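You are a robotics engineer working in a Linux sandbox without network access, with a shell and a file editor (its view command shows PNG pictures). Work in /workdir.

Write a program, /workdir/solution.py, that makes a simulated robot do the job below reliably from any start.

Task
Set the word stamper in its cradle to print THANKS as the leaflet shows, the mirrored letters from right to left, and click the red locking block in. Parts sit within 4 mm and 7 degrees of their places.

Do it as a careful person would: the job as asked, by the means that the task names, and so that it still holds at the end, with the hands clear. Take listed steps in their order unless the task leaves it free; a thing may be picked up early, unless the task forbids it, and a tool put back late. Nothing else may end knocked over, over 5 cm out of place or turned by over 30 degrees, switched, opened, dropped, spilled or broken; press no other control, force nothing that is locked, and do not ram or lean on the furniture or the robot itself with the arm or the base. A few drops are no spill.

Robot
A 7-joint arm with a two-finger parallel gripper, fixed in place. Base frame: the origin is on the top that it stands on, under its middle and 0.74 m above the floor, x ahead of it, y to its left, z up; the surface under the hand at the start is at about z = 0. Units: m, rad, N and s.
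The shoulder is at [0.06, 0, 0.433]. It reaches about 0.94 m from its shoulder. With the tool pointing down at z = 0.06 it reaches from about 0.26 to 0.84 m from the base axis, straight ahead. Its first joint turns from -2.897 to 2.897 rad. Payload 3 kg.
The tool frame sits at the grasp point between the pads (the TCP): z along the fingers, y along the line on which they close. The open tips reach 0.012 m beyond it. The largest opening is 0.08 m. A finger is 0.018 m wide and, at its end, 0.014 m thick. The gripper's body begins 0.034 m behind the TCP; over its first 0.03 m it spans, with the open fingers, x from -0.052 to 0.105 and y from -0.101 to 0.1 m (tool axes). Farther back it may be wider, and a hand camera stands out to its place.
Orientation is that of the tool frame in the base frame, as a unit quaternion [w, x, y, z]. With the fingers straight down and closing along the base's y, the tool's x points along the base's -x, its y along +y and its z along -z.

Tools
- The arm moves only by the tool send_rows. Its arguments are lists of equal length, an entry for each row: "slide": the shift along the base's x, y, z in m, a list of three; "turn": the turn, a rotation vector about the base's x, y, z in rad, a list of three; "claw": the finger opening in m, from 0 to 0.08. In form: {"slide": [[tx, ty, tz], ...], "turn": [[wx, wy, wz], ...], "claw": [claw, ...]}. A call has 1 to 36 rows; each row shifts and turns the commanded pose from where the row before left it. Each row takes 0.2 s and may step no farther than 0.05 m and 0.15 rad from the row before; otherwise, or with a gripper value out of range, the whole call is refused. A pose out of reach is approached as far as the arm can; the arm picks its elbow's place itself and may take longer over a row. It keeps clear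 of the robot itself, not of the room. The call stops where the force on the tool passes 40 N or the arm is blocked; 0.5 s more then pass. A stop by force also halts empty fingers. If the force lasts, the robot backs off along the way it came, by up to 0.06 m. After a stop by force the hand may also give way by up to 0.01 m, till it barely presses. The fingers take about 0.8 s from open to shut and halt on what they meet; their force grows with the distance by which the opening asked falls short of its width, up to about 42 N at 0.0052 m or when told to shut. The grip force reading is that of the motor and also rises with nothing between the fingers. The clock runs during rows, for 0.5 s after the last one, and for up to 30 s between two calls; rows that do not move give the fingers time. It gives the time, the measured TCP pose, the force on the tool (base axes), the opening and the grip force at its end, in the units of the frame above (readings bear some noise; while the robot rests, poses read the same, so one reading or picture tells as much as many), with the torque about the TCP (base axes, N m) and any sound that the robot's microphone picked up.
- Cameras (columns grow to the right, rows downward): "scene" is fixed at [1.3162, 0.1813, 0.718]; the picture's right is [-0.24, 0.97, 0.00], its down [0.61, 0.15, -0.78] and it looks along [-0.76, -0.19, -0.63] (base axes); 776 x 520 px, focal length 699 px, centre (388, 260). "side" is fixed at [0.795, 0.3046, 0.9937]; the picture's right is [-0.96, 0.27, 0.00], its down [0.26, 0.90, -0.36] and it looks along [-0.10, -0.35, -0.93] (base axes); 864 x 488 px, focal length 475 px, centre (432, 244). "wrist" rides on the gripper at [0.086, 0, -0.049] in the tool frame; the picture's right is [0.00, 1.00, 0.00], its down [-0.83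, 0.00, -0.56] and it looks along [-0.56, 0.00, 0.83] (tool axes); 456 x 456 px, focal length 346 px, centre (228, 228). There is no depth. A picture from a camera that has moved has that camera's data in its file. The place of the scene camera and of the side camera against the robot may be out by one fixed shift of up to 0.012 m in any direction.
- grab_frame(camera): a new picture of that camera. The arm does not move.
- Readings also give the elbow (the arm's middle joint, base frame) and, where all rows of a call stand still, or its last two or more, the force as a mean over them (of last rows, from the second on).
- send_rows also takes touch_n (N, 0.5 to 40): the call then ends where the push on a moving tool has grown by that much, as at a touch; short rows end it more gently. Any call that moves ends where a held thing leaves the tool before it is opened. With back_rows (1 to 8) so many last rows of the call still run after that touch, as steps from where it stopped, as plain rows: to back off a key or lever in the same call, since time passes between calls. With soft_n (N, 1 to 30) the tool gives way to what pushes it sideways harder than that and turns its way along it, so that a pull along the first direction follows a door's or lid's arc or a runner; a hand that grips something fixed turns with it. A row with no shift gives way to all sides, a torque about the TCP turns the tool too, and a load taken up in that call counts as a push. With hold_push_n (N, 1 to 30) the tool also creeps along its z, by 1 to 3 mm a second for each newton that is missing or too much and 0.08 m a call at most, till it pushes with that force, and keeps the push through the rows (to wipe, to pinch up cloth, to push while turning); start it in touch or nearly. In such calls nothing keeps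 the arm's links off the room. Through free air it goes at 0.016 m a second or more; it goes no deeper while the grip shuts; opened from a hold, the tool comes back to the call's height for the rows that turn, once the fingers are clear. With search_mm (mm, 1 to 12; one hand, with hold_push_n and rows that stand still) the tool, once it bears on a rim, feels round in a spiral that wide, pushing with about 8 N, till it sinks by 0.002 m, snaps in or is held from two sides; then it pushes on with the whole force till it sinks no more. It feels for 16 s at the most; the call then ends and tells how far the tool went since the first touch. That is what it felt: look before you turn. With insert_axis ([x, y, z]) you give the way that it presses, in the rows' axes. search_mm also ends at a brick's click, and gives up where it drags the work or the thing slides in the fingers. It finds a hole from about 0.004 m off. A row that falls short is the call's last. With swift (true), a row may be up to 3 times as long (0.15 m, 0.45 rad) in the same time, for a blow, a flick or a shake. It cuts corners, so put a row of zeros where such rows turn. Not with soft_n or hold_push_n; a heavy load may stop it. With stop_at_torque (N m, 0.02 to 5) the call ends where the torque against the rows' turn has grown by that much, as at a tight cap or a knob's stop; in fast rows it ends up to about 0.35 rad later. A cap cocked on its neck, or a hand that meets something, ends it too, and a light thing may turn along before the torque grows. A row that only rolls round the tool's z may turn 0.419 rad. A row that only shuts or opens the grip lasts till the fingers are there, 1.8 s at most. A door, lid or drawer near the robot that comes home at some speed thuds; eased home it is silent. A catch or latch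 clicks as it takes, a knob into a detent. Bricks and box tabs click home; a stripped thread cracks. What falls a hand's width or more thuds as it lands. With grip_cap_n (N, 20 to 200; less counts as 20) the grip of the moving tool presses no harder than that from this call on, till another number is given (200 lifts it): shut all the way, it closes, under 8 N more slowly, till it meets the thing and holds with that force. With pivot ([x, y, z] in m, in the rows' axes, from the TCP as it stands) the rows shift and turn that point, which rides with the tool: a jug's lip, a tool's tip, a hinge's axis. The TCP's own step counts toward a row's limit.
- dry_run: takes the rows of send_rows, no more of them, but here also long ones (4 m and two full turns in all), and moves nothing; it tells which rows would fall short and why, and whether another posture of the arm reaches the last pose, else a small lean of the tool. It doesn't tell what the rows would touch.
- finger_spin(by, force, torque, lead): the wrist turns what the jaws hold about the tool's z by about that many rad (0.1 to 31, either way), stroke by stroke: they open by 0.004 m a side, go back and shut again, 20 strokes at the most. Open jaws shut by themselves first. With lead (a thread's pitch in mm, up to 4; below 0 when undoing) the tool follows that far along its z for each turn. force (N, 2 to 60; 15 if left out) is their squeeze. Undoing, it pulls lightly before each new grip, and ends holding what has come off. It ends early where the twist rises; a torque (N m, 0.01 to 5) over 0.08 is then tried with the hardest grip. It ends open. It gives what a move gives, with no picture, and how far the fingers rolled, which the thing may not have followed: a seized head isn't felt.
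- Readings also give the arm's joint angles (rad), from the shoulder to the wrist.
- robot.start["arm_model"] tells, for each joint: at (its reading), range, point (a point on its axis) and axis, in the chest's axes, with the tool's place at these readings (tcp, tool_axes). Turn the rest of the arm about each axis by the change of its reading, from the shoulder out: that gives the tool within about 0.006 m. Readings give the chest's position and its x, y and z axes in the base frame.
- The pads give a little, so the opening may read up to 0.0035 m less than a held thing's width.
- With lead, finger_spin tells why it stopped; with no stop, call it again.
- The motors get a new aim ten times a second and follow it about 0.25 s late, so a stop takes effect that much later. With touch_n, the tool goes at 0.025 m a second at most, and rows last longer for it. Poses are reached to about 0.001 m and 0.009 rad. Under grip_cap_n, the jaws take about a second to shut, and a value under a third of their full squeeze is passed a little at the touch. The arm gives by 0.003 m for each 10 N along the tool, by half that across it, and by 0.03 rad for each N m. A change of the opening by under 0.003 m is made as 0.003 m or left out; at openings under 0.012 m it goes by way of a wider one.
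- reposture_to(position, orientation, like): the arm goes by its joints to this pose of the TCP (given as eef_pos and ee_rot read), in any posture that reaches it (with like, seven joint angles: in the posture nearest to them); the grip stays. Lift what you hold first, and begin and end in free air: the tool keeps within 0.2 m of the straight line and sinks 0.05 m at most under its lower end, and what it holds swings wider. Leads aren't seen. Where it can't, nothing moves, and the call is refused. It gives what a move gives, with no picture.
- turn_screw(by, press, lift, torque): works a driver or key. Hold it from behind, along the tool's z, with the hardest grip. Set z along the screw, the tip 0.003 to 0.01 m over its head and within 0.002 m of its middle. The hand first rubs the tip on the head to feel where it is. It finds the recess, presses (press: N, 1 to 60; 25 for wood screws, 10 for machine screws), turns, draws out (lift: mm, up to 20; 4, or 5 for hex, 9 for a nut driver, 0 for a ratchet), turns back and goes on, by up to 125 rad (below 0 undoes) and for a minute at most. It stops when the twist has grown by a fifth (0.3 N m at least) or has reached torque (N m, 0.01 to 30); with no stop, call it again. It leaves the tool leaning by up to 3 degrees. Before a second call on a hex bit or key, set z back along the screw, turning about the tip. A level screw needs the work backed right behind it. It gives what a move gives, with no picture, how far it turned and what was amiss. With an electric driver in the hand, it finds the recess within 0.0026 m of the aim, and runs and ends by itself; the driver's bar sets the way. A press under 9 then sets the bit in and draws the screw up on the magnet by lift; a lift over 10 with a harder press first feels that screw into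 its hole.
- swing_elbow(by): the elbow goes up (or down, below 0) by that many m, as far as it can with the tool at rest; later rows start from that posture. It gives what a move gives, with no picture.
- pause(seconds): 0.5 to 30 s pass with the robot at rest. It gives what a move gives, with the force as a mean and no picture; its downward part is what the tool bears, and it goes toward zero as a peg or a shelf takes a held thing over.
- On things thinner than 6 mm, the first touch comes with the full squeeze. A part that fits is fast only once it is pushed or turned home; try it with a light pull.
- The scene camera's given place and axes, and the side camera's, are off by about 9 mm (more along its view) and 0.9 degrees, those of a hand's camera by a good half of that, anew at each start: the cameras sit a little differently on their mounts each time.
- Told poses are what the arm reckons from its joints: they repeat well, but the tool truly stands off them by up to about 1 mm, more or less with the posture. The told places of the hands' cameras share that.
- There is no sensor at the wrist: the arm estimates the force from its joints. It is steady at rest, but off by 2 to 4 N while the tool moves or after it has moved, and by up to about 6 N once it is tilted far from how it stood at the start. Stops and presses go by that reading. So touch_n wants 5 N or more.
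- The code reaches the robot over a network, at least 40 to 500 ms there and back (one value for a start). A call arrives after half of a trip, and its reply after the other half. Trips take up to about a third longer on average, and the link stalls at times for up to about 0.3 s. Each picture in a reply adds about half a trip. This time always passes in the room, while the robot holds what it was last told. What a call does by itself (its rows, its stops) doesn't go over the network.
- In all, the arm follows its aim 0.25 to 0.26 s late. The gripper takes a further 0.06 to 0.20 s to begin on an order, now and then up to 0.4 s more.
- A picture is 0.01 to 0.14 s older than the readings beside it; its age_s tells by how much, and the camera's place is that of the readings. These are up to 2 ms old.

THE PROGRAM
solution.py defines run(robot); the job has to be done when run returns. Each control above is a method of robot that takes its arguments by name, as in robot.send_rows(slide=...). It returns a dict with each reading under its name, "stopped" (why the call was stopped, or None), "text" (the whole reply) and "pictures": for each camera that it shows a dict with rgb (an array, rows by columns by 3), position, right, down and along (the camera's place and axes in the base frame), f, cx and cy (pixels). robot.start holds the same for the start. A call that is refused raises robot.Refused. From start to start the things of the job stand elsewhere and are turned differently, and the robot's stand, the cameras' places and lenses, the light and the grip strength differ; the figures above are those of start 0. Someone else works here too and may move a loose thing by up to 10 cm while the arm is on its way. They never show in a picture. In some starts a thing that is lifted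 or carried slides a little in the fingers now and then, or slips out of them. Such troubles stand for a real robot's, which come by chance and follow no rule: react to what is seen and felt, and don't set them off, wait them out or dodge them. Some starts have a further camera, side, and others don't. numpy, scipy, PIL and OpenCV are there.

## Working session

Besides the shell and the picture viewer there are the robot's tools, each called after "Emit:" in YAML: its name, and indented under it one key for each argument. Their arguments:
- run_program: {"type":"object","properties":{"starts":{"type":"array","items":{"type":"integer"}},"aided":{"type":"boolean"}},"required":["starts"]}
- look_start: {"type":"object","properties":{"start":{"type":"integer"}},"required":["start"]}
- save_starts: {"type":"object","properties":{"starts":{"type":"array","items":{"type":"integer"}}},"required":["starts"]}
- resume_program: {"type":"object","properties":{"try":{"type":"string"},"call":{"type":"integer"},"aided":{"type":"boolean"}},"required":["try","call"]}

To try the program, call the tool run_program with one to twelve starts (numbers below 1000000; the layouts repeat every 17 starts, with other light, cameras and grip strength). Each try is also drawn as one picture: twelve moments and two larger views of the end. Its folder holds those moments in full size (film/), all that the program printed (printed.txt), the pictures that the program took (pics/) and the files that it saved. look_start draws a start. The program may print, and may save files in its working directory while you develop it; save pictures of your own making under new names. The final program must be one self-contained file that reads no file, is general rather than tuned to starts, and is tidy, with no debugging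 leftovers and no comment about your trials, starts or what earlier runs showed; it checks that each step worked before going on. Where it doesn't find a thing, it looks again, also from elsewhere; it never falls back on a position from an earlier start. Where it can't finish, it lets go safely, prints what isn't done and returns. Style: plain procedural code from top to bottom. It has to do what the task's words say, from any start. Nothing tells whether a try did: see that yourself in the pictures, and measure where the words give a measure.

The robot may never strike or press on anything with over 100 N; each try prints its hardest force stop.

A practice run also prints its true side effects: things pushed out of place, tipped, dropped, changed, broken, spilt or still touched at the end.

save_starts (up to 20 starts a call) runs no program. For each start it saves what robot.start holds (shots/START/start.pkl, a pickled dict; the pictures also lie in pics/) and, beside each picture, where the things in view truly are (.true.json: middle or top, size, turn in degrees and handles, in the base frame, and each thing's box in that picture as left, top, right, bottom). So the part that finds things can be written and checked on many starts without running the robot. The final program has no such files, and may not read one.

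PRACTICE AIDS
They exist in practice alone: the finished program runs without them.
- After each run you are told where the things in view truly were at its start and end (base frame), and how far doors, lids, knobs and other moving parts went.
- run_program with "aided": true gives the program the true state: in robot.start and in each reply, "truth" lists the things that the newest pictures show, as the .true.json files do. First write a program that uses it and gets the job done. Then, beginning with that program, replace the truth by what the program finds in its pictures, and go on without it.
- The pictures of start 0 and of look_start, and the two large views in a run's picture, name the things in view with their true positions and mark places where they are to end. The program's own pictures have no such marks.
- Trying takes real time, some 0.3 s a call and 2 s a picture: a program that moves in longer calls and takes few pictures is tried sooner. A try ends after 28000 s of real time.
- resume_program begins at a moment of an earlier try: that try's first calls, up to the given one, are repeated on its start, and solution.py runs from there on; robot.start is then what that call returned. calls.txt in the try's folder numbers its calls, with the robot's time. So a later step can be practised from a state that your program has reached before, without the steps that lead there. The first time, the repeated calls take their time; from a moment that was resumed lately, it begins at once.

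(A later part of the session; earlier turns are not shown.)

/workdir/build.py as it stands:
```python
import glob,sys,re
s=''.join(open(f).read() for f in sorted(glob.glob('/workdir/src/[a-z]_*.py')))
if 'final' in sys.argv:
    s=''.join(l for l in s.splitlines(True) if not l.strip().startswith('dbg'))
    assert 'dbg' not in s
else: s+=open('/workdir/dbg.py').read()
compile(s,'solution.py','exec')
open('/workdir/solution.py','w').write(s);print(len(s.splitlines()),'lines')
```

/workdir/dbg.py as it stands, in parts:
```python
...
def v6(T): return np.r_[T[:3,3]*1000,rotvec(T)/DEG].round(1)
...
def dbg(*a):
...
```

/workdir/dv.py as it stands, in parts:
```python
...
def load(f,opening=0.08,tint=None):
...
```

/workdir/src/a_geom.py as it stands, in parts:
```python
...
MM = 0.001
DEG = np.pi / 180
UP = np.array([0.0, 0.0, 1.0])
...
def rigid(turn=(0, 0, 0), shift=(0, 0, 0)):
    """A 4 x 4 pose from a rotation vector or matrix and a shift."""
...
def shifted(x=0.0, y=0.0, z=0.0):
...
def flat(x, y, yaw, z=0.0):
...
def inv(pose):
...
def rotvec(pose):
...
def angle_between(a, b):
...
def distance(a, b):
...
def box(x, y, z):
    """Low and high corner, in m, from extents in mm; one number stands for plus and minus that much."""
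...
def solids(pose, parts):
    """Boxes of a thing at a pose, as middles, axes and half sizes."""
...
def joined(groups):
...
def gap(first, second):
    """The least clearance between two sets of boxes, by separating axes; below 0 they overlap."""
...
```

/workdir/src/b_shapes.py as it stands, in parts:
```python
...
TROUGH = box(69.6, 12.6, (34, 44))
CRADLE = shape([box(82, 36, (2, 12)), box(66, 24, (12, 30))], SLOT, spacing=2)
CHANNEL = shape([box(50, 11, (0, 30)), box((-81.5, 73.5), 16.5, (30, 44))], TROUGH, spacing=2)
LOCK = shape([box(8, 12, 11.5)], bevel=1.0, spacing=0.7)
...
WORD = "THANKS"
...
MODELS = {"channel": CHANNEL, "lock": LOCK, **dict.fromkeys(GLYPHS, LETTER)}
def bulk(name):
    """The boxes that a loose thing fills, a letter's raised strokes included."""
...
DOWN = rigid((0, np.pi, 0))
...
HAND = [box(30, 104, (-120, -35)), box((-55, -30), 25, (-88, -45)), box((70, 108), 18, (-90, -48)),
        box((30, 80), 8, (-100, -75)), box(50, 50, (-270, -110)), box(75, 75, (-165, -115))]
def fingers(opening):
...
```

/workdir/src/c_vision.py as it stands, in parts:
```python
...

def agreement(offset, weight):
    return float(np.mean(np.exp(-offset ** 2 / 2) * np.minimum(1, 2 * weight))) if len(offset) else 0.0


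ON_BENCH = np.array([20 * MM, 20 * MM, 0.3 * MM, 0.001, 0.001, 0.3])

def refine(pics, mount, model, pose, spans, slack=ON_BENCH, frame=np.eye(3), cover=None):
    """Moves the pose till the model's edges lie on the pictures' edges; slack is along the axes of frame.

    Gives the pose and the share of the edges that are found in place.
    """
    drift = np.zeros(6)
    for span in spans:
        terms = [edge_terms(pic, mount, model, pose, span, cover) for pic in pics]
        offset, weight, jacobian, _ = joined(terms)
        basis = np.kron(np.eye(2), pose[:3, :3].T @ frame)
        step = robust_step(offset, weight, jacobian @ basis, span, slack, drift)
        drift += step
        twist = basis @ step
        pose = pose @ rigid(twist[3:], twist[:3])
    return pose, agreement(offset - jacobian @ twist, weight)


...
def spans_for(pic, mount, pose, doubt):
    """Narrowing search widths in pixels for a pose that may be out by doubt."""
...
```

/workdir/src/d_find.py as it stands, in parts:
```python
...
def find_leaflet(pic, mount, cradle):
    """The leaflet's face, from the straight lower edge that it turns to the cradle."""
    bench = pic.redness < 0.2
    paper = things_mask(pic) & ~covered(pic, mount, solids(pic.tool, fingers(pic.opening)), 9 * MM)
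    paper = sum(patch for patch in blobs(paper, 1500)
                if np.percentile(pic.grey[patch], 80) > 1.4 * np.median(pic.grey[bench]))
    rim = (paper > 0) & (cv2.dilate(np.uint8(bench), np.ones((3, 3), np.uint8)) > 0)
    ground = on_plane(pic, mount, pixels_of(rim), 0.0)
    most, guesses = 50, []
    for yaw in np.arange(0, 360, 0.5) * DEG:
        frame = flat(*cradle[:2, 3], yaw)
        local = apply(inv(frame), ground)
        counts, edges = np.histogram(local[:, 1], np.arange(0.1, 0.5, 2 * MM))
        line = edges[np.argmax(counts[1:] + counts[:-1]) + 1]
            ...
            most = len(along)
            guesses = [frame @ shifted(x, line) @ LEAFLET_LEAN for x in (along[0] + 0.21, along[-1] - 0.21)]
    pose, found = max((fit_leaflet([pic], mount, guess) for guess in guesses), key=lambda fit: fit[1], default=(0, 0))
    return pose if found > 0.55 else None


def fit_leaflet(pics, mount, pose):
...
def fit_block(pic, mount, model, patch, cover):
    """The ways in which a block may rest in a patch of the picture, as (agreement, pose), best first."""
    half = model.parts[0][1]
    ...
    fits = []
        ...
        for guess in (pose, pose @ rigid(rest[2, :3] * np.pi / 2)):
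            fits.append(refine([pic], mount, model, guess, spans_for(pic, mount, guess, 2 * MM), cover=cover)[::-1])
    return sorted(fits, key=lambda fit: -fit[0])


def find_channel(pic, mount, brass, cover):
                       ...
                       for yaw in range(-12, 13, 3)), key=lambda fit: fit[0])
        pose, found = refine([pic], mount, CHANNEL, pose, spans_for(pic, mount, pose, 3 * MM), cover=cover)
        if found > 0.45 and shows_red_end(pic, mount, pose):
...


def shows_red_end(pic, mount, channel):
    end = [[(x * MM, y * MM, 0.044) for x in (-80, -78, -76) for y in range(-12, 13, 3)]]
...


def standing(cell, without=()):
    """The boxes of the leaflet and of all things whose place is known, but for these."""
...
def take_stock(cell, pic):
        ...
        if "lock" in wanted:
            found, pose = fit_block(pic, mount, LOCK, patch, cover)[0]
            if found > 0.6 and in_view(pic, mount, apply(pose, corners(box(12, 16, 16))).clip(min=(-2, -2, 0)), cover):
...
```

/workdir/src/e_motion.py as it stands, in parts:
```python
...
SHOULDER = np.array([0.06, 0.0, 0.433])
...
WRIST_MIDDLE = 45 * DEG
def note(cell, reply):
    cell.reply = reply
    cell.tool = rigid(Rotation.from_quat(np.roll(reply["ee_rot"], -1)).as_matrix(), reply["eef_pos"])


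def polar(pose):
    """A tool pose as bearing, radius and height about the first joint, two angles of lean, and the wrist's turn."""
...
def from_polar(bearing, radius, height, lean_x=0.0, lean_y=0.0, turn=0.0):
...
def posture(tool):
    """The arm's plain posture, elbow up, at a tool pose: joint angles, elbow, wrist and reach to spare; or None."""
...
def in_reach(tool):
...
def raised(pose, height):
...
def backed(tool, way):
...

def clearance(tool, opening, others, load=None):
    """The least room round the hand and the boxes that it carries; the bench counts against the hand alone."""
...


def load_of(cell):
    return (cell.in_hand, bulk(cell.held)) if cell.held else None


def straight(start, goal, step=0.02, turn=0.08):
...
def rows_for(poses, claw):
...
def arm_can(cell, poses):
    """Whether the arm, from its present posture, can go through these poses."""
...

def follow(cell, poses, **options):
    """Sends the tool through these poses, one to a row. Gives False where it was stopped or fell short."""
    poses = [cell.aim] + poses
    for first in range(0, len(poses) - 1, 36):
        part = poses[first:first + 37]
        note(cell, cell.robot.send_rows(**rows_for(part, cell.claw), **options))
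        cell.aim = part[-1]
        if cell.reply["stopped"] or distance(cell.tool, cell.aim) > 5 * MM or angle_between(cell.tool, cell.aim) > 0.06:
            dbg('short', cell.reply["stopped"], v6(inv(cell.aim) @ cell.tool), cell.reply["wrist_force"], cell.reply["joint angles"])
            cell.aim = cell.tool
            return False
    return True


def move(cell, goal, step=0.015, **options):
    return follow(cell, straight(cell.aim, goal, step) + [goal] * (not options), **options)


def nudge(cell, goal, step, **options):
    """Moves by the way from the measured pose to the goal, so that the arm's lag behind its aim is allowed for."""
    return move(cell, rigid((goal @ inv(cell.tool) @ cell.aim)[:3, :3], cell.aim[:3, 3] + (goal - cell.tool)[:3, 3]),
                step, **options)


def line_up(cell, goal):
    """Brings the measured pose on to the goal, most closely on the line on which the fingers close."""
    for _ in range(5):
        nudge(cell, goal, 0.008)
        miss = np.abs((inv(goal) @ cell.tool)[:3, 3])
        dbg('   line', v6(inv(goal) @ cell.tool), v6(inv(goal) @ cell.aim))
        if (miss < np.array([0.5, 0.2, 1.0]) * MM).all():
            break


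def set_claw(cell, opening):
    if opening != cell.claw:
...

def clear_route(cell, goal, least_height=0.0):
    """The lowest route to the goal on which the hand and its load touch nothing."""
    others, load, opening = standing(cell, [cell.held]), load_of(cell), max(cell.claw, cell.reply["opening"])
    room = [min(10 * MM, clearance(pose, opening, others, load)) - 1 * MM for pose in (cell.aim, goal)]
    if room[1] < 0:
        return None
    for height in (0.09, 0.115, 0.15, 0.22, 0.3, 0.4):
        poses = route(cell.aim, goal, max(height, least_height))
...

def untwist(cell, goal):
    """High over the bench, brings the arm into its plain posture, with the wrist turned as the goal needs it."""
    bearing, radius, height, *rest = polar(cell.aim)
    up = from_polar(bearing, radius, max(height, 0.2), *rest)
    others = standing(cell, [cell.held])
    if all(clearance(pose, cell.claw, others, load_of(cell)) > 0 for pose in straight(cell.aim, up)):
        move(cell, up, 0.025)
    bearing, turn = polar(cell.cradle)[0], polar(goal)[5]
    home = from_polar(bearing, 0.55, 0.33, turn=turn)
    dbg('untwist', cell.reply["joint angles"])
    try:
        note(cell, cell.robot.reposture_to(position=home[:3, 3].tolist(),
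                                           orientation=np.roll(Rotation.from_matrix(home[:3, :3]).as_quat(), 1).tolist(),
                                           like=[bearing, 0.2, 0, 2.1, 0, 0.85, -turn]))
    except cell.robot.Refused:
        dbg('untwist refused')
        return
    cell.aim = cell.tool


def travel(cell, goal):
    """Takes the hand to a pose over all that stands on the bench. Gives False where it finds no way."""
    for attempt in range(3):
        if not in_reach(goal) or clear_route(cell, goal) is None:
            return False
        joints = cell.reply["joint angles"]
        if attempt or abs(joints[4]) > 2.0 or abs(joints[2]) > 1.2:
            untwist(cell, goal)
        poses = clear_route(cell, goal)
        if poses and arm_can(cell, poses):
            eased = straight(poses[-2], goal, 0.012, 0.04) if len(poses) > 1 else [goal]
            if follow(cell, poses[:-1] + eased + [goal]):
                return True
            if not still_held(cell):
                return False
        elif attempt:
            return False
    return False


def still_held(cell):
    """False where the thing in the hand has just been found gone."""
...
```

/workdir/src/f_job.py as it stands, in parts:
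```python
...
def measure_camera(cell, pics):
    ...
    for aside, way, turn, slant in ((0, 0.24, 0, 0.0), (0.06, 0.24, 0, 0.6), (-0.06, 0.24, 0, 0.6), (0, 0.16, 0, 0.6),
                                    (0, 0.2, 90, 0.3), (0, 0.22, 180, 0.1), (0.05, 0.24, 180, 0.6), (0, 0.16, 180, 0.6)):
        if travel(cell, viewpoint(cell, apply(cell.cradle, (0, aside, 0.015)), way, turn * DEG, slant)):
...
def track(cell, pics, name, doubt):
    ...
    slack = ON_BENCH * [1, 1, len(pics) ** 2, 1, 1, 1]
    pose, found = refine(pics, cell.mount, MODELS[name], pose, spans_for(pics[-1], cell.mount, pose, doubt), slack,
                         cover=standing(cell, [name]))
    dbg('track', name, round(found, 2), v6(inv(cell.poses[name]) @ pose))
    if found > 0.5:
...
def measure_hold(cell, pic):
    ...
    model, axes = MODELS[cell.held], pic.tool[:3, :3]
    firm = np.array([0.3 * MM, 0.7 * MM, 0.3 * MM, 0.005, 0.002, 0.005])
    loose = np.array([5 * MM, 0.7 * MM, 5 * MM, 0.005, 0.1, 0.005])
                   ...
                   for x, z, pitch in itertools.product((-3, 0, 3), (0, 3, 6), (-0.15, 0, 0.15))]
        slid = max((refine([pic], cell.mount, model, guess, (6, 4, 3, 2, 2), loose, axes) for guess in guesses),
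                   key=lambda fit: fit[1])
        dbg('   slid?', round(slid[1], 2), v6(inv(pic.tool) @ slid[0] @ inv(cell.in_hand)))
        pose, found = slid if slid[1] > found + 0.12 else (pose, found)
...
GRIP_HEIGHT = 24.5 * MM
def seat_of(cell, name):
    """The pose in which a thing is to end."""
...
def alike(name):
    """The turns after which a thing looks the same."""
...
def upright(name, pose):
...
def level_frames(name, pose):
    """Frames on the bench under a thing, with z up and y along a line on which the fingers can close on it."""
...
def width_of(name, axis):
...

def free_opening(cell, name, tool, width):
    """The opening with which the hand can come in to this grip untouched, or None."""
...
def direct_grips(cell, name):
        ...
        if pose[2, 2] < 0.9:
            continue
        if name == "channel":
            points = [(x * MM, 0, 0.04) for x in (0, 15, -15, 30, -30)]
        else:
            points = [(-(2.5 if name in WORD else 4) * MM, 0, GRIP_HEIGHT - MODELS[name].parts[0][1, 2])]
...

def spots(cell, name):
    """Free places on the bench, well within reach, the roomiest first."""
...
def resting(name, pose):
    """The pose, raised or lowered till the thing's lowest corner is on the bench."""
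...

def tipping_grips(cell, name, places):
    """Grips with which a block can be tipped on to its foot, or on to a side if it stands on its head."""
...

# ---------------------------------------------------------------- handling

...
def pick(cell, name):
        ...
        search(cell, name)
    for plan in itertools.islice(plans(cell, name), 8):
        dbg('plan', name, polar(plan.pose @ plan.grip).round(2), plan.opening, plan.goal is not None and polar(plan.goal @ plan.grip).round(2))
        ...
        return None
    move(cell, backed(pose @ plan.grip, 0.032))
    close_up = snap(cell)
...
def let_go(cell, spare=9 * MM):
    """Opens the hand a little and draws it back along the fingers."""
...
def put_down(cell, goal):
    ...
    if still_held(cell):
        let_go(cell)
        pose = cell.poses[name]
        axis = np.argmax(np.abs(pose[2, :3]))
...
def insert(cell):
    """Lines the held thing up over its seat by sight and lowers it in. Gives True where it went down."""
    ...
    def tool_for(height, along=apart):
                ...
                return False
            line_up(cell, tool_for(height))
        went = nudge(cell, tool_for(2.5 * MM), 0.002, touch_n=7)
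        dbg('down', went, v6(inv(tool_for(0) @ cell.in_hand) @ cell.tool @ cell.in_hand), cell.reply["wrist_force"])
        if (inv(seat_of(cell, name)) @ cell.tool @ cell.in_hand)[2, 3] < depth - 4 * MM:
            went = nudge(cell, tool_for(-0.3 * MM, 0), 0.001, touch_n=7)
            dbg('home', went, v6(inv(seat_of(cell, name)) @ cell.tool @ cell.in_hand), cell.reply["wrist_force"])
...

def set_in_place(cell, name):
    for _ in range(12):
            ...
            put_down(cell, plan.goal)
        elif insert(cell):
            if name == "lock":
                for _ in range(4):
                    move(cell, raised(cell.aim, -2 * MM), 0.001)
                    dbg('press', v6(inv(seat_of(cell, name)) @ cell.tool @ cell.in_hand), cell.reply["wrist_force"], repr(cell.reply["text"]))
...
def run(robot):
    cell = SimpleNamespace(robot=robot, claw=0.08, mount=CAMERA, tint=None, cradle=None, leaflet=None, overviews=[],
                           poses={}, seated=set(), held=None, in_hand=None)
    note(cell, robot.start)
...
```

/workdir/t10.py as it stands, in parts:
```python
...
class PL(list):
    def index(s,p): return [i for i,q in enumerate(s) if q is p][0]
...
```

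```bash
cd /workdir && python - <<'E'
s=open('src/b_shapes.py').read()
s=s.replace("box((-81.5, 73.5), 16.5, (30, 44))], TROUGH, spacing=2)","box((-81.5, -73.5), 16.4, (30, 44)), box(73.5, 16.4, (30, 44))], TROUGH,\n                bevel=0.3, spacing=1.5)")
open('src/b_shapes.py','w').write(s)

s=open('src/c_vision.py').read()
s=s.replace('''def agreement(offset, weight):
    return float(np.mean(np.exp(-offset ** 2 / 2) * np.minimum(1, 2 * weight))) if len(offset) else 0.0


''','')
s=s.replace('''    return pose, agreement(offset - jacobian @ twist, weight)
''','''    misses = (offset - jacobian @ twist) / np.maximum(1, 0.35 * MM * np.linalg.norm(jacobian[:, :3], axis=1))
    return pose, np.sum(np.exp(-misses ** 2 / 2) * np.minimum(1, 2 * weight)) / max(1, len(misses))


def best_of(fits):
    return max(fits, key=lambda fit: fit[1], default=(None, 0.0))
''')
open('src/c_vision.py','w').write(s)

s=open('src/d_find.py').read()
s=s.replace("max((fit_leaflet([pic], mount, guess) for guess in guesses), key=lambda fit: fit[1], default=(0, 0))","best_of(fit_leaflet([pic], mount, guess) for guess in guesses)")
a=s.index('        pose, found = refine([pic], mount, CHANNEL');b=s.index('def shows_red_end')
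s=s[:a]+'''        spans = spans_for(pic, mount, pose, 2.5 * MM)
        fits += [refine([pic], mount, CHANNEL, pose @ shifted(x * MM), spans, cover=cover) for x in (-4, 0, 4)]
    pose, found = best_of(fit for fit in fits if shows_red_end(pic, mount, fit[0]))
    return pose if found > 0.45 else None


'''+s[b:]
s=s.replace('''"""The ways in which a block may rest in a patch of the picture, as (agreement, pose), best first."""''','''"""The pose in which a block best rests in a patch of the picture, and how well it fits."""''')
s=s.replace("cover=cover)[::-1])\n    return sorted(fits, key=lambda fit: -fit[0])","cover=cover))\n    return best_of(fits)")
s=s.replace("found, pose = fit_block(pic, mount, LOCK, patch, cover)[0]","pose, found = fit_block(pic, mount, LOCK, patch, cover)")
open('src/d_find.py','w').write(s)

s=open('src/e_motion.py').read()
s=s.replace('''    cell.reply = reply
''','''    cell.reply = reply
    cell.sounds += [line for line in reply["text"].splitlines() if line.startswith("heard")]
    dbg('sound', cell.sounds[-1]) if 'heard' in reply["text"] else 0
''')
a=s.index('def clearance');b=s.index('def load_of')
s=s[:a]+'''def arm_solids(arm):
    """Boxes round the forearm and the wrist, with room for the elbow to swing."""
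    along = (arm.elbow - arm.wrist) / np.linalg.norm(arm.elbow - arm.wrist)
    side = np.cross(UP, arm.wrist - SHOULDER)
    side /= np.linalg.norm(side)
    return solids(rigid(np.stack([np.cross(side, along), side, along], 1), arm.wrist), [box(70, 100, (-60, 390))])


def clearance(tool, opening, others, load=None):
    """The least room round the arm, the hand and what it carries; below 0 also where the pose is out of reach."""
    arm = posture(tool)
    if arm is None:
        return -1.0
    middles, axes, half = boxes = joined([solids(tool, HAND + fingers(opening)), arm_solids(arm)])
    over_bench = (middles[:, 2] - (np.abs(axes[:, 2]) * half).sum(1)).min()
    if load is not None:
        boxes = joined([boxes, solids(tool @ load[0], load[1])])
    return min(gap(boxes, others), over_bench + 3 * MM)


'''+s[b:]
a=s.index('def follow');b=s.index('def set_claw')
s=s[:a]+'''def follow(cell, poses, **options):
    """Sends the tool through these poses, one to a row. Gives False where it was stopped or fell short.

    Rows add to the arm's own aim, which it doesn't tell; cell.aim is kept near it by the poses at which it rests.
    """
    poses = [cell.aim] + poses
    for first in range(0, len(poses) - 1, 36):
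        part = poses[first:first + 37]
        note(cell, cell.robot.send_rows(**rows_for(part, cell.claw), **options))
        cell.aim = part[-1]
        astray = distance(cell.tool, cell.aim) > 8 * MM or angle_between(cell.tool, cell.aim) > 0.06
        if cell.reply["stopped"] or astray and not options:
            dbg('short', (cell.reply["stopped"] or '')[:70], v6(inv(cell.aim) @ cell.tool), cell.reply["wrist_force"], cell.reply["joint angles"])
            cell.aim = cell.tool
            return False
    if len(poses) > 2 and poses[-1] is poses[-2] and not options:
        share = 0.5 if distance(cell.tool, cell.aim) < 1.5 * MM else 0.9
        cell.aim = cell.aim @ rigid(rotvec(inv(cell.aim) @ cell.tool) / 2, (inv(cell.aim) @ cell.tool)[:3, 3] * share)
    return True


def move(cell, goal, step=0.015, **options):
    return follow(cell, straight(cell.aim, goal, step)[:-1] + [goal] * (1 if options else 2), **options)


def line_up(cell, goal, within):
    """Moves till the measured pose is within so many mm of the goal, along the tool's axes."""
    for _ in range(5):
        move(cell, goal, 0.008)
        dbg('   line', v6(inv(goal) @ cell.tool))
        if (np.abs((inv(goal) @ cell.tool)[:3, 3]) < np.array(within) * MM).all():
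            break


'''+s[b:]
a=s.index('def untwist');b=s.index('def still_held')
s=s[:a]+'''def untwist(cell, goal):
    """High over the cradle, brings the arm into its plain posture, with the wrist turned as the goal needs it."""
    bearing, radius, height, *rest = polar(cell.aim)
    for stop in (from_polar(bearing, radius, max(height, 0.16), *rest), from_polar(polar(cell.cradle)[0], 0.58, 0.25, *rest)):
        poses = clear_route(cell, stop)
        if poses and arm_can(cell, poses):
            follow(cell, poses)
    home = from_polar(polar(cell.cradle)[0], 0.58, 0.3, turn=np.clip(polar(goal)[5], -1.7, 3.3))
    dbg('untwist', cell.reply["joint angles"])
    try:
        note(cell, cell.robot.reposture_to(position=home[:3, 3].tolist(), like=posture(home).joints.tolist(),
                                           orientation=np.roll(Rotation.from_matrix(home[:3, :3]).as_quat(), 1).tolist()))
        cell.aim = cell.tool
    except cell.robot.Refused:
        pass


def raise_elbow(cell):
    if abs(cell.reply["joint angles"][2]) > 0.25:
        dbg('elbow', cell.reply["joint angles"], cell.reply["time"])
        try:
            note(cell, cell.robot.swing_elbow(by=0.2))
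        except cell.robot.Refused:
            pass
        dbg('   ->', cell.reply["joint angles"], cell.reply["time"], v6(inv(cell.aim) @ cell.tool), cell.reply["stopped"])


def travel(cell, goal):
    """Takes the hand to a pose over all that stands on the bench. Gives False where it finds no way."""
    for attempt in range(3):
        if clearance(goal, max(cell.claw, cell.reply["opening"]), standing(cell, [cell.held]), load_of(cell)) < 0:
            return False
        poses = clear_route(cell, goal)
        if attempt or abs(cell.reply["joint angles"][4]) > 2.1 or poses is None:
            untwist(cell, goal)
            poses = clear_route(cell, goal)
        if poses and arm_can(cell, poses):
            eased = straight(([cell.aim] + poses)[-2], goal, 0.012, 0.04)[:-1]
            if follow(cell, poses[:-1] + eased + [goal] * 2):
                raise_elbow(cell)
                return True
            if not still_held(cell):
                return False
        elif attempt:
            return False
    return False


'''+s[b:]
s=s.replace('''    room = [min(10 * MM, clearance(pose, opening, others, load)) - 1 * MM for pose in (cell.aim, goal)]
    if room[1] < 0:
        return None
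''','''    room = [min(10 * MM, clearance(pose, opening, others, load)) - 1 * MM for pose in (cell.aim, goal)]
''')
open('src/e_motion.py','w').write(s)

s=open('src/f_job.py').read()
s=s.replace("(0, 0.22, 180, 0.1), (0.05, 0.24, 180, 0.6)","(0, 0.22, 180, 0.45), (0.05, 0.24, 180, 0.7)")
s=s.replace('''    pose, found = refine(pics, cell.mount, MODELS[name], pose, spans_for(pics[-1], cell.mount, pose, doubt), slack,
                         cover=standing(cell, [name]))
''','''    spans, cover = spans_for(pics[-1], cell.mount, pose, min(doubt, 2.5 * MM)), standing(cell, [name])
    pose, found = best_of(refine(pics, cell.mount, MODELS[name], pose @ shifted(x), spans, slack, cover=cover)
                          for x in ((-doubt, 0, doubt) if doubt > 2.5 * MM else (0,)))
''')
s=s.replace("firm = np.array([0.3 * MM, 0.7 * MM, 0.3 * MM, 0.005, 0.002, 0.005])","firm = np.array([0.6 * MM, 0.7 * MM, 0.6 * MM, 0.005, 0.002, 0.005])")
s=s.replace('''        slid = max((refine([pic], cell.mount, model, guess, (6, 4, 3, 2, 2), loose, axes) for guess in guesses),
                   key=lambda fit: fit[1])
''','''        slid = best_of(refine([pic], cell.mount, model, guess, (6, 4, 3, 2, 2), loose, axes) for guess in guesses)
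''')
a=s.index('def free_opening');b=s.index('def spots')
s=s[:a]+'''def free_opening(tool, width, others):
    """The opening with which the hand can come in to this grip untouched, or None."""
    for spare, room in ((14, 4), (8, 2), (5, 0.5)):
        if all(clearance(backed(tool, way), width + spare * MM, others) > room * MM for way in (0, 0.02, 0.045, 0.07)):
            return width + spare * MM
    return None


def awkwardness(tool):
    arm = posture(tool)
    if arm is None:
        return np.inf
    twist, bend, roll = abs(arm.joints[4]), arm.joints[5], abs(arm.joints[6] + WRIST_MIDDLE)
    return 0.3 * twist + 2 * max(0, 0.15 - bend) + 0.1 * roll + max(0, roll - 2.2) + max(0, 1 - arm.spare / 0.02)


def direct_grips(cell, name, pose):
    """Grips from which a thing that stands upright can go straight to its seat: cost, pose, tool pose and width."""
    if name == "channel":
        grips = [(abs(x) / 30 + abs(lean) / 30, flat(x * MM, 0, turn, 0.04) @ rigid((0, lean * DEG, 0)) @ DOWN)
                 for x in (0, 15, -15, 30, -30) for turn in (0, np.pi) for lean in (0, 10, -10, 20, -20)]
    else:
        point = shifted(-(2.5 if name in WORD else 4) * MM, 0, GRIP_HEIGHT - MODELS[name].parts[0][1, 2])
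        seen_from_free_side = in_reach(seat_of(cell, name) @ point @ DOWN)
        grips = [(0, point @ flat(0, 0, 0 if seen_from_free_side else np.pi) @ DOWN)]
    for same, (cost, grip) in itertools.product(alike(name), grips):
        if (pose @ same)[2, 2] > 0.9:
            cost += awkwardness(pose @ same @ grip) + awkwardness(seat_of(cell, name) @ grip)
            yield cost, pose @ same, pose @ same @ grip, width_of(name, 1), None


'''+s[b:]
a=s.index('def tipping_grips');b=s.index('# ---------------------------------------------------------------- handling')
s=s[:a]+'''def tipping_grips(cell, name, pose):
    """Grips with which a block can be tipped on to its foot, or on to a side if it stands on its head."""
    for (frame, axis), (lean, tip) in itertools.product(level_frames(name, pose), ((48, -80), (-32, 80))):
        quarter = frame @ rigid((0, np.sign(tip) * np.pi / 2, 0)) @ inv(frame) @ pose
        if upright(name, quarter) or name != "lock" and pose[2, 2] < -0.9:
            tool = backed(frame @ shifted(z=pose[2, 3] + 1 * MM) @ rigid((0, lean * DEG, 0)) @ DOWN, 12 * MM)
            tipped = resting(name, rigid((0, tip * DEG, 0)) @ inv(frame) @ pose)
            yield awkwardness(tool) + 0.5 * (lean < 0), pose, tool, width_of(name, axis), tipped


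def shifting_grips(cell, name, pose):
    """Grips with which a thing that is hard to get at can be moved to a free place as it stands."""
    height = 0.04 if name == "channel" else max(0.017, 2 * pose[2, 3] - 6 * MM)
    offsets = (0, 20, -20, 40, -40) if name == "channel" else (0, 5, -5)
    for (frame, axis), offset, lean in itertools.product(level_frames(name, pose), offsets, range(-30, 41, 10)):
        tool = frame @ shifted(offset * MM, 0, height + abs(lean) * 0.03 * MM) @ rigid((0, lean * DEG, 0)) @ DOWN
        cost = awkwardness(tool) + abs(lean) / 30 + abs(offset / max(offsets))
        yield cost, pose, tool, width_of(name, axis), inv(frame) @ pose


def plans(cell, name, pose, places, may_shift=True):
    """The workable next moves for a thing, best first: the grip on it, the opening, its width, and where it goes."""
    others = standing(cell, [name])
    for kind in [direct_grips if upright(name, pose) else tipping_grips] + [shifting_grips] * may_shift:
        for cost, start, tool, width, stance in sorted(kind(cell, name, pose), key=lambda option: option[0]):
            opening = free_opening(tool, width, others) if cost < np.inf else None
            if opening is None:
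                continue
            plan = SimpleNamespace(pose=start, grip=inv(start) @ tool, opening=opening, width=width, goal=None)
            if stance is not None:
                plan.goal = free_goal(cell, name, plan, stance, places, kind is shifting_grips)
            if stance is None or plan.goal is not None:
                yield plan


def free_goal(cell, name, plan, stance, places, look_ahead):
    """Where on the bench a thing can best be set down in this stance, or None."""
    others = standing(cell, [name])
    goals = [spot @ flat(0, 0, turn * np.pi / 2) @ stance for spot in places for turn in range(4)]
    costs = [awkwardness(goal @ plan.grip) + 0.01 * rank for rank, goal in enumerate(goals)]
    for k in np.argsort(costs):
        if (costs[k] < np.inf and free_opening(goals[k] @ plan.grip, plan.width + 2 * MM, others)
                and gap(solids(goals[k], bulk(name)), others) > 8 * MM
                and (not look_ahead or any(plans(cell, name, goals[k], places, False)))):
            return goals[k]
    return None


'''+s[b:]
s=s.replace("itertools.islice(plans(cell, name), 8)","itertools.islice(plans(cell, name, cell.poses[name], spots(cell, name)[:8]), 8)")
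s=s.replace("move(cell, backed(pose @ plan.grip, 0.032))","line_up(cell, backed(pose @ plan.grip, 0.032), (1.5, 1.5, 1.5))")
s=s.replace('''            line_up(cell, tool_for(height))
        went = nudge(cell, tool_for(2.5 * MM), 0.002, touch_n=7)''','''            line_up(cell, tool_for(height), (0.7, 0.35, 1.0))
        went = move(cell, tool_for(2.5 * MM), 0.002, touch_n=7)''')
s=s.replace("went = nudge(cell, tool_for(-0.3 * MM, 0)","went = move(cell, tool_for(-0.3 * MM, 0)")
a=s.index('            if name == "lock":\n                for _');b=s.index('            let_go(cell)\n            cell.seated')
s=s[:a]+'''            if name == "lock":
                press_home(cell)
'''+s[b:]
s=s.replace('''def set_in_place(''','''def clicked(cell):
    return any("snap" in sound or "click" in sound for sound in cell.sounds)


def press_home(cell):
    """Pushes straight down, a little harder each time, till the lock is heard to take; then eases off."""
    start = cell.tool
    for _ in range(12):
        if clicked(cell) or cell.reply["wrist_force"][2] > 31:
            break
        drift = (start - cell.tool)[:2, 3] * 0.7
        move(cell, shifted(*drift, -1.5 * MM) @ cell.aim, 0.001, touch_n=30)
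        dbg('press', v6(inv(start) @ cell.tool), cell.reply["wrist_force"])
    move(cell, raised(start, cell.tool[2, 3] - start[2, 3]), 0.002, touch_n=30)


def set_in_place(''')
s=s.replace("poses={}, seated=set(),","poses={}, seated=set(), sounds=[],")
s=s.replace('''        elif insert(cell):
''','''            continue
        cell.sounds.clear()
        if insert(cell):
''')
open('src/f_job.py','w').write(s)
E
python build.py
```

```text
1245 lines
```

Emit:
run_program:
  starts: [0,3,4]
  aided: true

```text
start 0: the program ran to its end; ended at 446 s after 325 calls; force stops 0; side effects: none; picture: runs/011_start0/film.png
truly, at the start (base frame, m): stamper channel middle [0.656, -0.157, 0.022], turned 166.0 degrees; letter t block middle [0.521, -0.04, 0.014], turned -175.0 degrees; letter h block middle [0.623, 0.128, 0.014], turned -89.0 degrees; letter a block middle [0.843, -0.159, 0.014], turned 133.0 degrees; letter n block middle [0.541, -0.197, 0.014], turned -161.0 degrees; letter k block middle [0.569, -0.078, 0.014], turned 74.0 degrees; letter s block middle [0.476, -0.145, 0.014], turned 178.0 degrees; locking block middle [0.801, -0.016, 0.008], turned -1.0 degrees; letter r block middle [0.34, -0.045, 0.014], turned -175.0 degrees; letter y block middle [0.4, 0.02, 0.014], turned 5.0 degrees; stamper leaflet middle [0.769, -0.336, 0.133], turned 178.0 degrees
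truly, at the end (base frame, m): stamper channel middle [0.653, 0.004, 0.034], turned 180.0 degrees; letter t block middle [0.59, 0.004, 0.06], turned 180.0 degrees; letter h block middle [0.61, 0.004, 0.06], turned 0.0 degrees; letter a block middle [0.63, 0.004, 0.06], turned 180.0 degrees; letter n block middle [0.65, 0.004, 0.06], turned 0.0 degrees; letter k block middle [0.67, 0.004, 0.06], turned 180.0 degrees; letter s block middle [0.69, 0.004, 0.06], turned 0.0 degrees; locking block middle [0.71, 0.004, 0.058], turned 180.0 degrees; stamper cradle middle [0.65, 0.005, 0.015], turned 180.0 degrees; letter e block middle [0.89, -0.055, 0.014], turned -180.0 degrees; letter y block middle [0.4, 0.02, 0.014], turned 5.0 degrees; stamper leaflet middle [0.769, -0.336, 0.133], turned 178.0 degrees; letter r block middle [0.34, -0.045, 0.014], turned -175.0 degrees

start 3: the program ran to its end; ended at 152 s after 114 calls; force stops 0; side effects: none; picture: runs/011_start3/film.png
truly, at the start (base frame, m): stamper channel middle [0.772, 0.176, 0.022], turned 178.0 degrees; letter t block middle [0.363, -0.032, 0.014], turned 15.0 degrees; letter h block middle [0.462, -0.012, 0.014], turned 44.0 degrees; letter a block middle [0.75, 0.029, 0.014], turned -73.0 degrees; letter n block middle [0.482, 0.098, 0.014], turned 180.0 degrees; letter k block middle [0.542, 0.122, 0.014], turned -170.0 degrees; letter s block middle [0.601, -0.03, 0.014], turned 85.0 degrees; locking block middle [0.576, -0.1, 0.008], turned 139.0 degrees; stamper leaflet middle [0.636, -0.284, 0.133], turned 170.0 degrees; letter r block middle [0.29, 0.005, 0.014], turned -175.0 degrees; letter y block middle [0.35, 0.07, 0.014], turned 5.0 degrees; stamper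 cradle middle [0.6, 0.055, 0.015], turned 180.0 degrees
truly, at the end (base frame, m): stamper channel middle [0.604, 0.055, 0.034], turned -180.0 degrees; letter t block middle [0.269, -0.083, 0.01], turned 2.0 degrees; letter h block middle [0.462, -0.012, 0.014], turned 44.0 degrees; letter a block middle [0.75, 0.029, 0.014], turned -73.0 degrees; letter n block middle [0.482, 0.098, 0.014], turned 180.0 degrees; letter k block middle [0.542, 0.122, 0.014], turned -170.0 degrees; letter s block middle [0.601, -0.03, 0.014], turned 85.0 degrees; locking block middle [0.576, -0.1, 0.008], turned 139.0 degrees; stamper cradle middle [0.6, 0.055, 0.015], turned 180.0 degrees; letter e block middle [0.84, -0.005, 0.014], turned 180.0 degrees; stamper leaflet middle [0.636, -0.284, 0.133], turned 170.0 degrees; letter y block middle [0.35, 0.07, 0.014], turned 5.0 degrees
Not done: the letter T was not found

start 4: the program ran to its end; ended at 563 s after 368 calls; force stops 0; side effects: none; picture: runs/011_start4/film.png
truly, at the start (base frame, m): stamper channel middle [0.707, -0.194, 0.022], turned -169.0 degrees; letter t block middle [0.427, 0.023, 0.014], turned 3.0 degrees; letter h block middle [0.498, -0.122, 0.014], turned -71.0 degrees; letter a block middle [0.798, -0.1, 0.014], turned 160.0 degrees; letter n block middle [0.492, -0.21, 0.014], turned 36.0 degrees; letter k block middle [0.528, 0.089, 0.014], turned -114.0 degrees; letter s block middle [0.601, -0.161, 0.014], turned -1.0 degrees; locking block middle [0.772, -0.027, 0.008], turned -11.0 degrees; letter r block middle [0.34, -0.095, 0.014], turned -175.0 degrees; letter y block middle [0.4, -0.03, 0.014], turned 5.0 degrees; stamper leaflet middle [0.656, -0.37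, 0.133], turned 178.0 degrees; stamper cradle middle [0.65, -0.045, 0.015], turned 180.0 degrees
truly, at the end (base frame, m): stamper channel middle [0.653, -0.044, 0.034], turned -180.0 degrees; letter t block middle [0.59, -0.045, 0.06], turned -180.0 degrees; letter h block middle [0.61, -0.045, 0.06], turned 0.0 degrees; letter a block middle [0.63, -0.045, 0.06], turned -180.0 degrees; letter n block middle [0.65, -0.044, 0.06], turned -180.0 degrees; letter k block middle [0.67, -0.044, 0.06], turned -180.0 degrees; letter s block middle [0.69, -0.044, 0.06], turned 0.0 degrees; locking block middle [0.71, -0.044, 0.058], turned 180.0 degrees; stamper cradle middle [0.65, -0.045, 0.015], turned 180.0 degrees; letter e block middle [0.89, -0.105, 0.014], turned 180.0 degrees; stamper leaflet middle [0.656, -0.37, 0.133], turned 178.0 degrees; letter y block middle [0.4, -0.03, 0.014], turned 5.0 degrees; letter r block middle [0.34, -0.095, 0.014], turned -175.0 degrees
```

```bash
cd /workdir && cat > lg.sh <<'E'
#!/bin/bash
# brief log of a run: only what is out of the ordinary
grep -v "  line\|seat ch.* 0\.[6-9]\|seat cr.* 0\.[6-9]\|track .* 0\.[6-9]\|hold .* 0\.[89]\|  ->\|elbow\|down True\|home \|grip \|press\|changed by as" $1/log.txt | cut -c1-${2:-150}
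E
chmod +x lg.sh; tail -32 runs/011_start3/log.txt | cut -c1-230; for s in 0 4; do echo; ./lg.sh runs/011_start$s; done
```

```text
[13]    -> [0.307, 0.632, -0.171, 2.173, 0.272, 0.358, -0.089] 74.0 [-0.7 -0.  -0.1  0.2  0.   0. ] None
[14] hold channel 0.94 [ 0.4 -0.1  0.7 -0.1 -0.  -0. ]
[14] seat cradle 0.86 [-0.2  0.2 -0.  -0.   0.  -0. ]
[14]    line [ 0.1  0.4  0.1  0.2  0.  -0. ]
[14]    line [-0.   0.4 -0.1  0.2  0.  -0. ]
[14]    line [-0.7 -0.2 -0.2  0.2  0.  -0. ]
[14]    line [ 0.4  0.4 -0.1  0.2  0.  -0. ]
[14]    line [ 0.2 -0.6  0.4 -0.4 -0.2 -0. ]
[15] hold channel 0.94 [ 0. -0.  0. -0.  0.  0.]
[15] seat cradle 0.99 [ 0. -0. -0. -0.  0. -0.]
[15]    line [-0.2 -0.5 -0.3  0.   0.  -0. ]
[15]    line [-0.2 -0.5 -0.3  0.   0.  -0. ]
[15]    line [-0.2 -0.5 -0.3  0.   0.  -0. ]
[15]    line [ 0.4  0.9  0.7  0.   0.  -0. ]
[15]    line [-0.1 -0.4 -0.6  0.   0.  -0. ]
[15] down True [ 0.4  0.   2.3  0.  -0.   0. ] [0.7, -1.3, 0.0]
[15] home True [-0.  -0.1  0.3  0.  -0.   0. ] [0.9, -2.1, -0.4]
[16] seat channel 0.76 [ 0.2  0.3  0.2 -0.   0.   0. ]
[16] plan T [-0.11  0.3   0.02 -0.   -0.    0.46] 0.0382 False
[17]    line [-0.1  0.1 -0.3 -0.5 -0.1  0.1]
[18] track T 0.82 [ 0.8  0.1  0.2 -0.   0.   0.2]
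[18] track T 0.89 [-1.4 -0.   1.1  0.  -0.  -0.7]
[18] grip T 0.0232 44.1 [1.4, -1.4, 2.5] [-0.3 -0.6  0.3  0.2 -0.1 -0. ]
[18] short stopped in row 6: the held thing left the tool; the commanded pose is  [-74.9 120.9  18.3  -0.2  -0.  143.4] [0.5, -0.2, 1.6] [-0.045, 0.457, -0.014, 2.674, 0.225, 0.012, -0.536]
[18] plan T [-0.11  0.39  0.01 -0.    0.    0.37] 0.0322 False
[19] track T 0.02 [ 3.9 -2.6 -0.   0.   0.  -1.1]
[20] elbow [0.14, -0.033, -0.251, 2.306, -0.007, 1.365, 0.002] 122.9
[20]    -> [0.14, -0.031, -0.251, 2.306, -0.007, 1.365, 0.002] 124.1 [ 0.2 -0.2  0.1 -0.  -0.  -0. ] None
[25] elbow [0.077, 0.3, -0.304, 1.885, 0.073, 1.473, -0.063] 143.1
[25]    -> [0.077, 0.3, -0.304, 1.885, 0.073, 1.471, -0.063] 144.2 [-0.  -0.2  0.2  0.   0.   0. ] None
[26] elbow [0.086, 0.557, -0.298, 1.52, 0.154, 1.335, -0.096] 147.6
[26]    -> [0.086, 0.557, -0.298, 1.52, 0.154, 1.335, -0.096] 148.6 [-0.1  0.1 -0.2 -0.1 -0.1 -0.1] None

[11] mount [ 0.3  2.2 -0.1 -0.7  0.2  0.5] cradle [ 650.6    5.1    1.2    0.1   -0.3 -180. ] 11 0.2160225915609911
[11] plan channel [-0.26  0.61  0.04 -0.    0.    0.01] 0.046799999999999994 False
[16] plan T [-0.09  0.47  0.02  0.    0.    3.4 ] 0.0382 False
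[20] hold T 0.76 [ 0.1  0.  -0.1  0.   0.  -0. ]
[21] plan H [0.22 0.58 0.02 0.   0.   1.35] 0.0322 False
[24] hold H 0.74 [-0.3  0.  -0.5 -0.   0.   0. ]
[25] hold H 0.72 [ 0.1 -0.  -0.1 -0.   0.   0. ]
[25]    slid? 0.84 [-6.1 -0.4  4.6 -0.   6.3  0. ]
[26] plan A [-0.2   0.8   0.02 -0.21 -0.28  2.51] 0.0382 [ 0.26  0.62  0.02 -0.    0.35  0.  ]
[29] hold A 0.79 [-0.3  0.2  0.5  0.  -0.   0. ]
[29] plan A [ 0.26  0.62  0.02  0.    0.   -0.01] 0.0382 False
[34] plan N [-0.39  0.52  0.02  0.    0.   -0.83] 0.0342 [ 0.31  0.59  0.02  0.   -0.    0.  ]
[37] plan N [0.3  0.59 0.02 0.   0.   1.57] 0.0382 False
[40] hold N 0.7 [-0.2 -0.  -0.6 -0.   0.   0. ]
[40]    slid? 0.78 [ 2.6 -0.5 -2.7 -0.  -1.2 -0. ]
[41] hold N 0.66 [ 0.1  0.  -0.1 -0.   0.   0. ]
[41]    slid? 0.79 [ 3.1 -0.5 -2.3 -0.  -1.1 -0. ]
[42] plan K [-0.16  0.51  0.02 -0.   -0.    1.45] 0.0382 False
[45] hold K 0.65 [-0.1  0.  -0.5 -0.   0.   0. ]
[45]    slid? 0.8 [ 3.5 -0.6 -3.1 -0.  -1.4 -0. ]
[46] hold K 0.71 [ 0.2 -0.  -0.1 -0.   0.  -0. ]
[46]    slid? 0.74 [-8.8  0.2  7.6  0.   8.6  0. ]
[47] plan S [-0.34  0.44  0.02  0.    0.    0.28] 0.0382 False
[51] hold S 0.79 [ 0.1 -0.  -0.1 -0.   0.   0. ]
[52] plan lock [-0.02  0.74  0.02 -0.   -0.    3.14] 0.038 [0.26 0.62 0.02 0.   0.   0.  ]
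[55] hold lock 0.77 [0.1 0.2 0.2 0.  0.  0. ]
[55] plan lock [ 0.26  0.63  0.02 -0.    0.56  3.15] 0.038 [ 0.29  0.62  0.02 -0.84  0.02  1.54]
[58] hold lock 0.73 [ 0.7  0.1  0.6  0.   0.  -0. ]
[58] plan lock [ 0.26  0.62  0.02 -0.   -0.    1.56] 0.038 False
[62] sound heard: snap

[11] mount [ 1.8 -3.9 -4.3 -0.2  0.2 -0.1] cradle [ 649.8  -45.     0.3    0.    -0.3 -180. ] 11 0.2484644747283557
[11] plan channel [-0.3   0.67  0.04 -0.   -0.    0.5 ] 0.046799999999999994 False
[16] plan T [ 0.06  0.36  0.02  0.    0.   -0.06] 0.0382 False
[19] hold T 0.37 [ 0.2  0.2  0.3 -0.  -0.   0. ]
[19]    slid? 0.97 [-0.6  0.3  3.6  0.   4.2 -0. ]
[21] plan H [-0.28  0.46  0.02  0.    0.    2.2 ] 0.0322 False
[24]    slid? 0.77 [-1.   0.2  3.5 -0.   3.8  0. ]
[25] hold H 0.77 [ 0.2  0.  -0.1 -0.   0.   0. ]
[25] seat channel 0.58 [ 0.   0.2  0.3  0.  -0.  -0.5]
[26] plan A [-0.14  0.75  0.02 -0.    0.    2.93] 0.0382 False
[29] hold A 0.76 [0.4 0.2 0.1 0.  0.  0. ]
[30] hold A 0.75 [ 0.2  0.  -0.   0.   0.  -0. ]
[31] plan N [-0.45  0.48  0.02 -0.    0.   -0.42] 0.0342 [ 0.17  0.62  0.02 -0.   -0.    0.  ]
[33] plan N [-0.45  0.48  0.02  0.    0.   -0.51] 0.0342 [0.17 0.62 0.02 0.   0.   0.  ]
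[36] hold N 0.68 [-0.2  0.4  0.4 -0.   0.   0. ]
[36]    slid? 0.76 [-0.8  0.4  0.1 -0.   4.3  0. ]
[36] plan N [ 0.17  0.62  0.02  0.   -0.    1.58] 0.0382 False
[38] track N 0.55 [ 1.5  0.   0.2  0.  -0.  -0.9]
[39] hold N 0.68 [ 0.2  0.3 -0.1 -0.   0.   0. ]
[39]    slid? 0.76 [-0.6  0.3  0.5 -0.   1.8  0. ]
[40] hold N 0.66 [ 0.2  0.  -0.2 -0.   0.  -0. ]
[40]    slid? 0.76 [-0.5  0.   0.4 -0.   2.   0. ]
[41] plan K [0.19 0.48 0.02 0.   0.   1.03] 0.0382 [ 0.22  0.59  0.02 -0.    0.    0.  ]
[44] hold K 0.49 [-0.4  0.3 -0.5 -0.   0.   0. ]
[44]    slid? 0.87 [-0.6  0.4  1.1 -0.   1.3  0. ]
[44] plan K [0.22 0.59 0.02 0.   0.   3.14] 0.0382 False
[47] hold K 0.49 [ 0.1  0.2 -0.4 -0.   0.   0. ]
[47]    slid? 0.77 [ 0.1  0.2 -0.1 -0.   2.6  0. ]
[48] hold K 0.76 [ 0.1  0.  -0.  -0.   0.   0. ]
[49] plan S [-0.29  0.56  0.02  0.    0.    0.29] 0.0292 False
[50] plan S [-0.29  0.57  0.02 -0.    0.    1.86] 0.0342 [0.17 0.59 0.02 0.   0.   0.  ]
[53] hold S 0.79 [ 0.1  0.3  0.4 -0.   0.   0. ]
[53] plan S [0.17 0.59 0.02 0.   0.   1.58] 0.0382 False
[56] hold S 0.75 [ 0.3  0.3 -0.1 -0.   0.   0. ]
[57] hold S 0.72 [ 0.2  0.  -0.  -0.   0.   0. ]
[57]    slid? 0.86 [-0.5  0.   0.5 -0.   1.9  0. ]
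[58] plan lock [-0.04  0.71  0.02 -0.    0.   -0.18] 0.029 [ 0.17  0.59  0.02 -0.    0.    0.  ]
[61] hold lock 0.63 [-0.6  0.3 -0.2  0.   0.   0. ]
[61]    slid? 0.91 [-2.   0.3  0.8  0.   2.2 -0. ]
[61] plan lock [ 0.17  0.6   0.02 -0.    0.56  3.15] 0.038 [ 0.2   0.59  0.02 -0.84  0.03  1.54]
[64] plan lock [ 0.18  0.59  0.02  0.   -0.    1.57] 0.038 False
```

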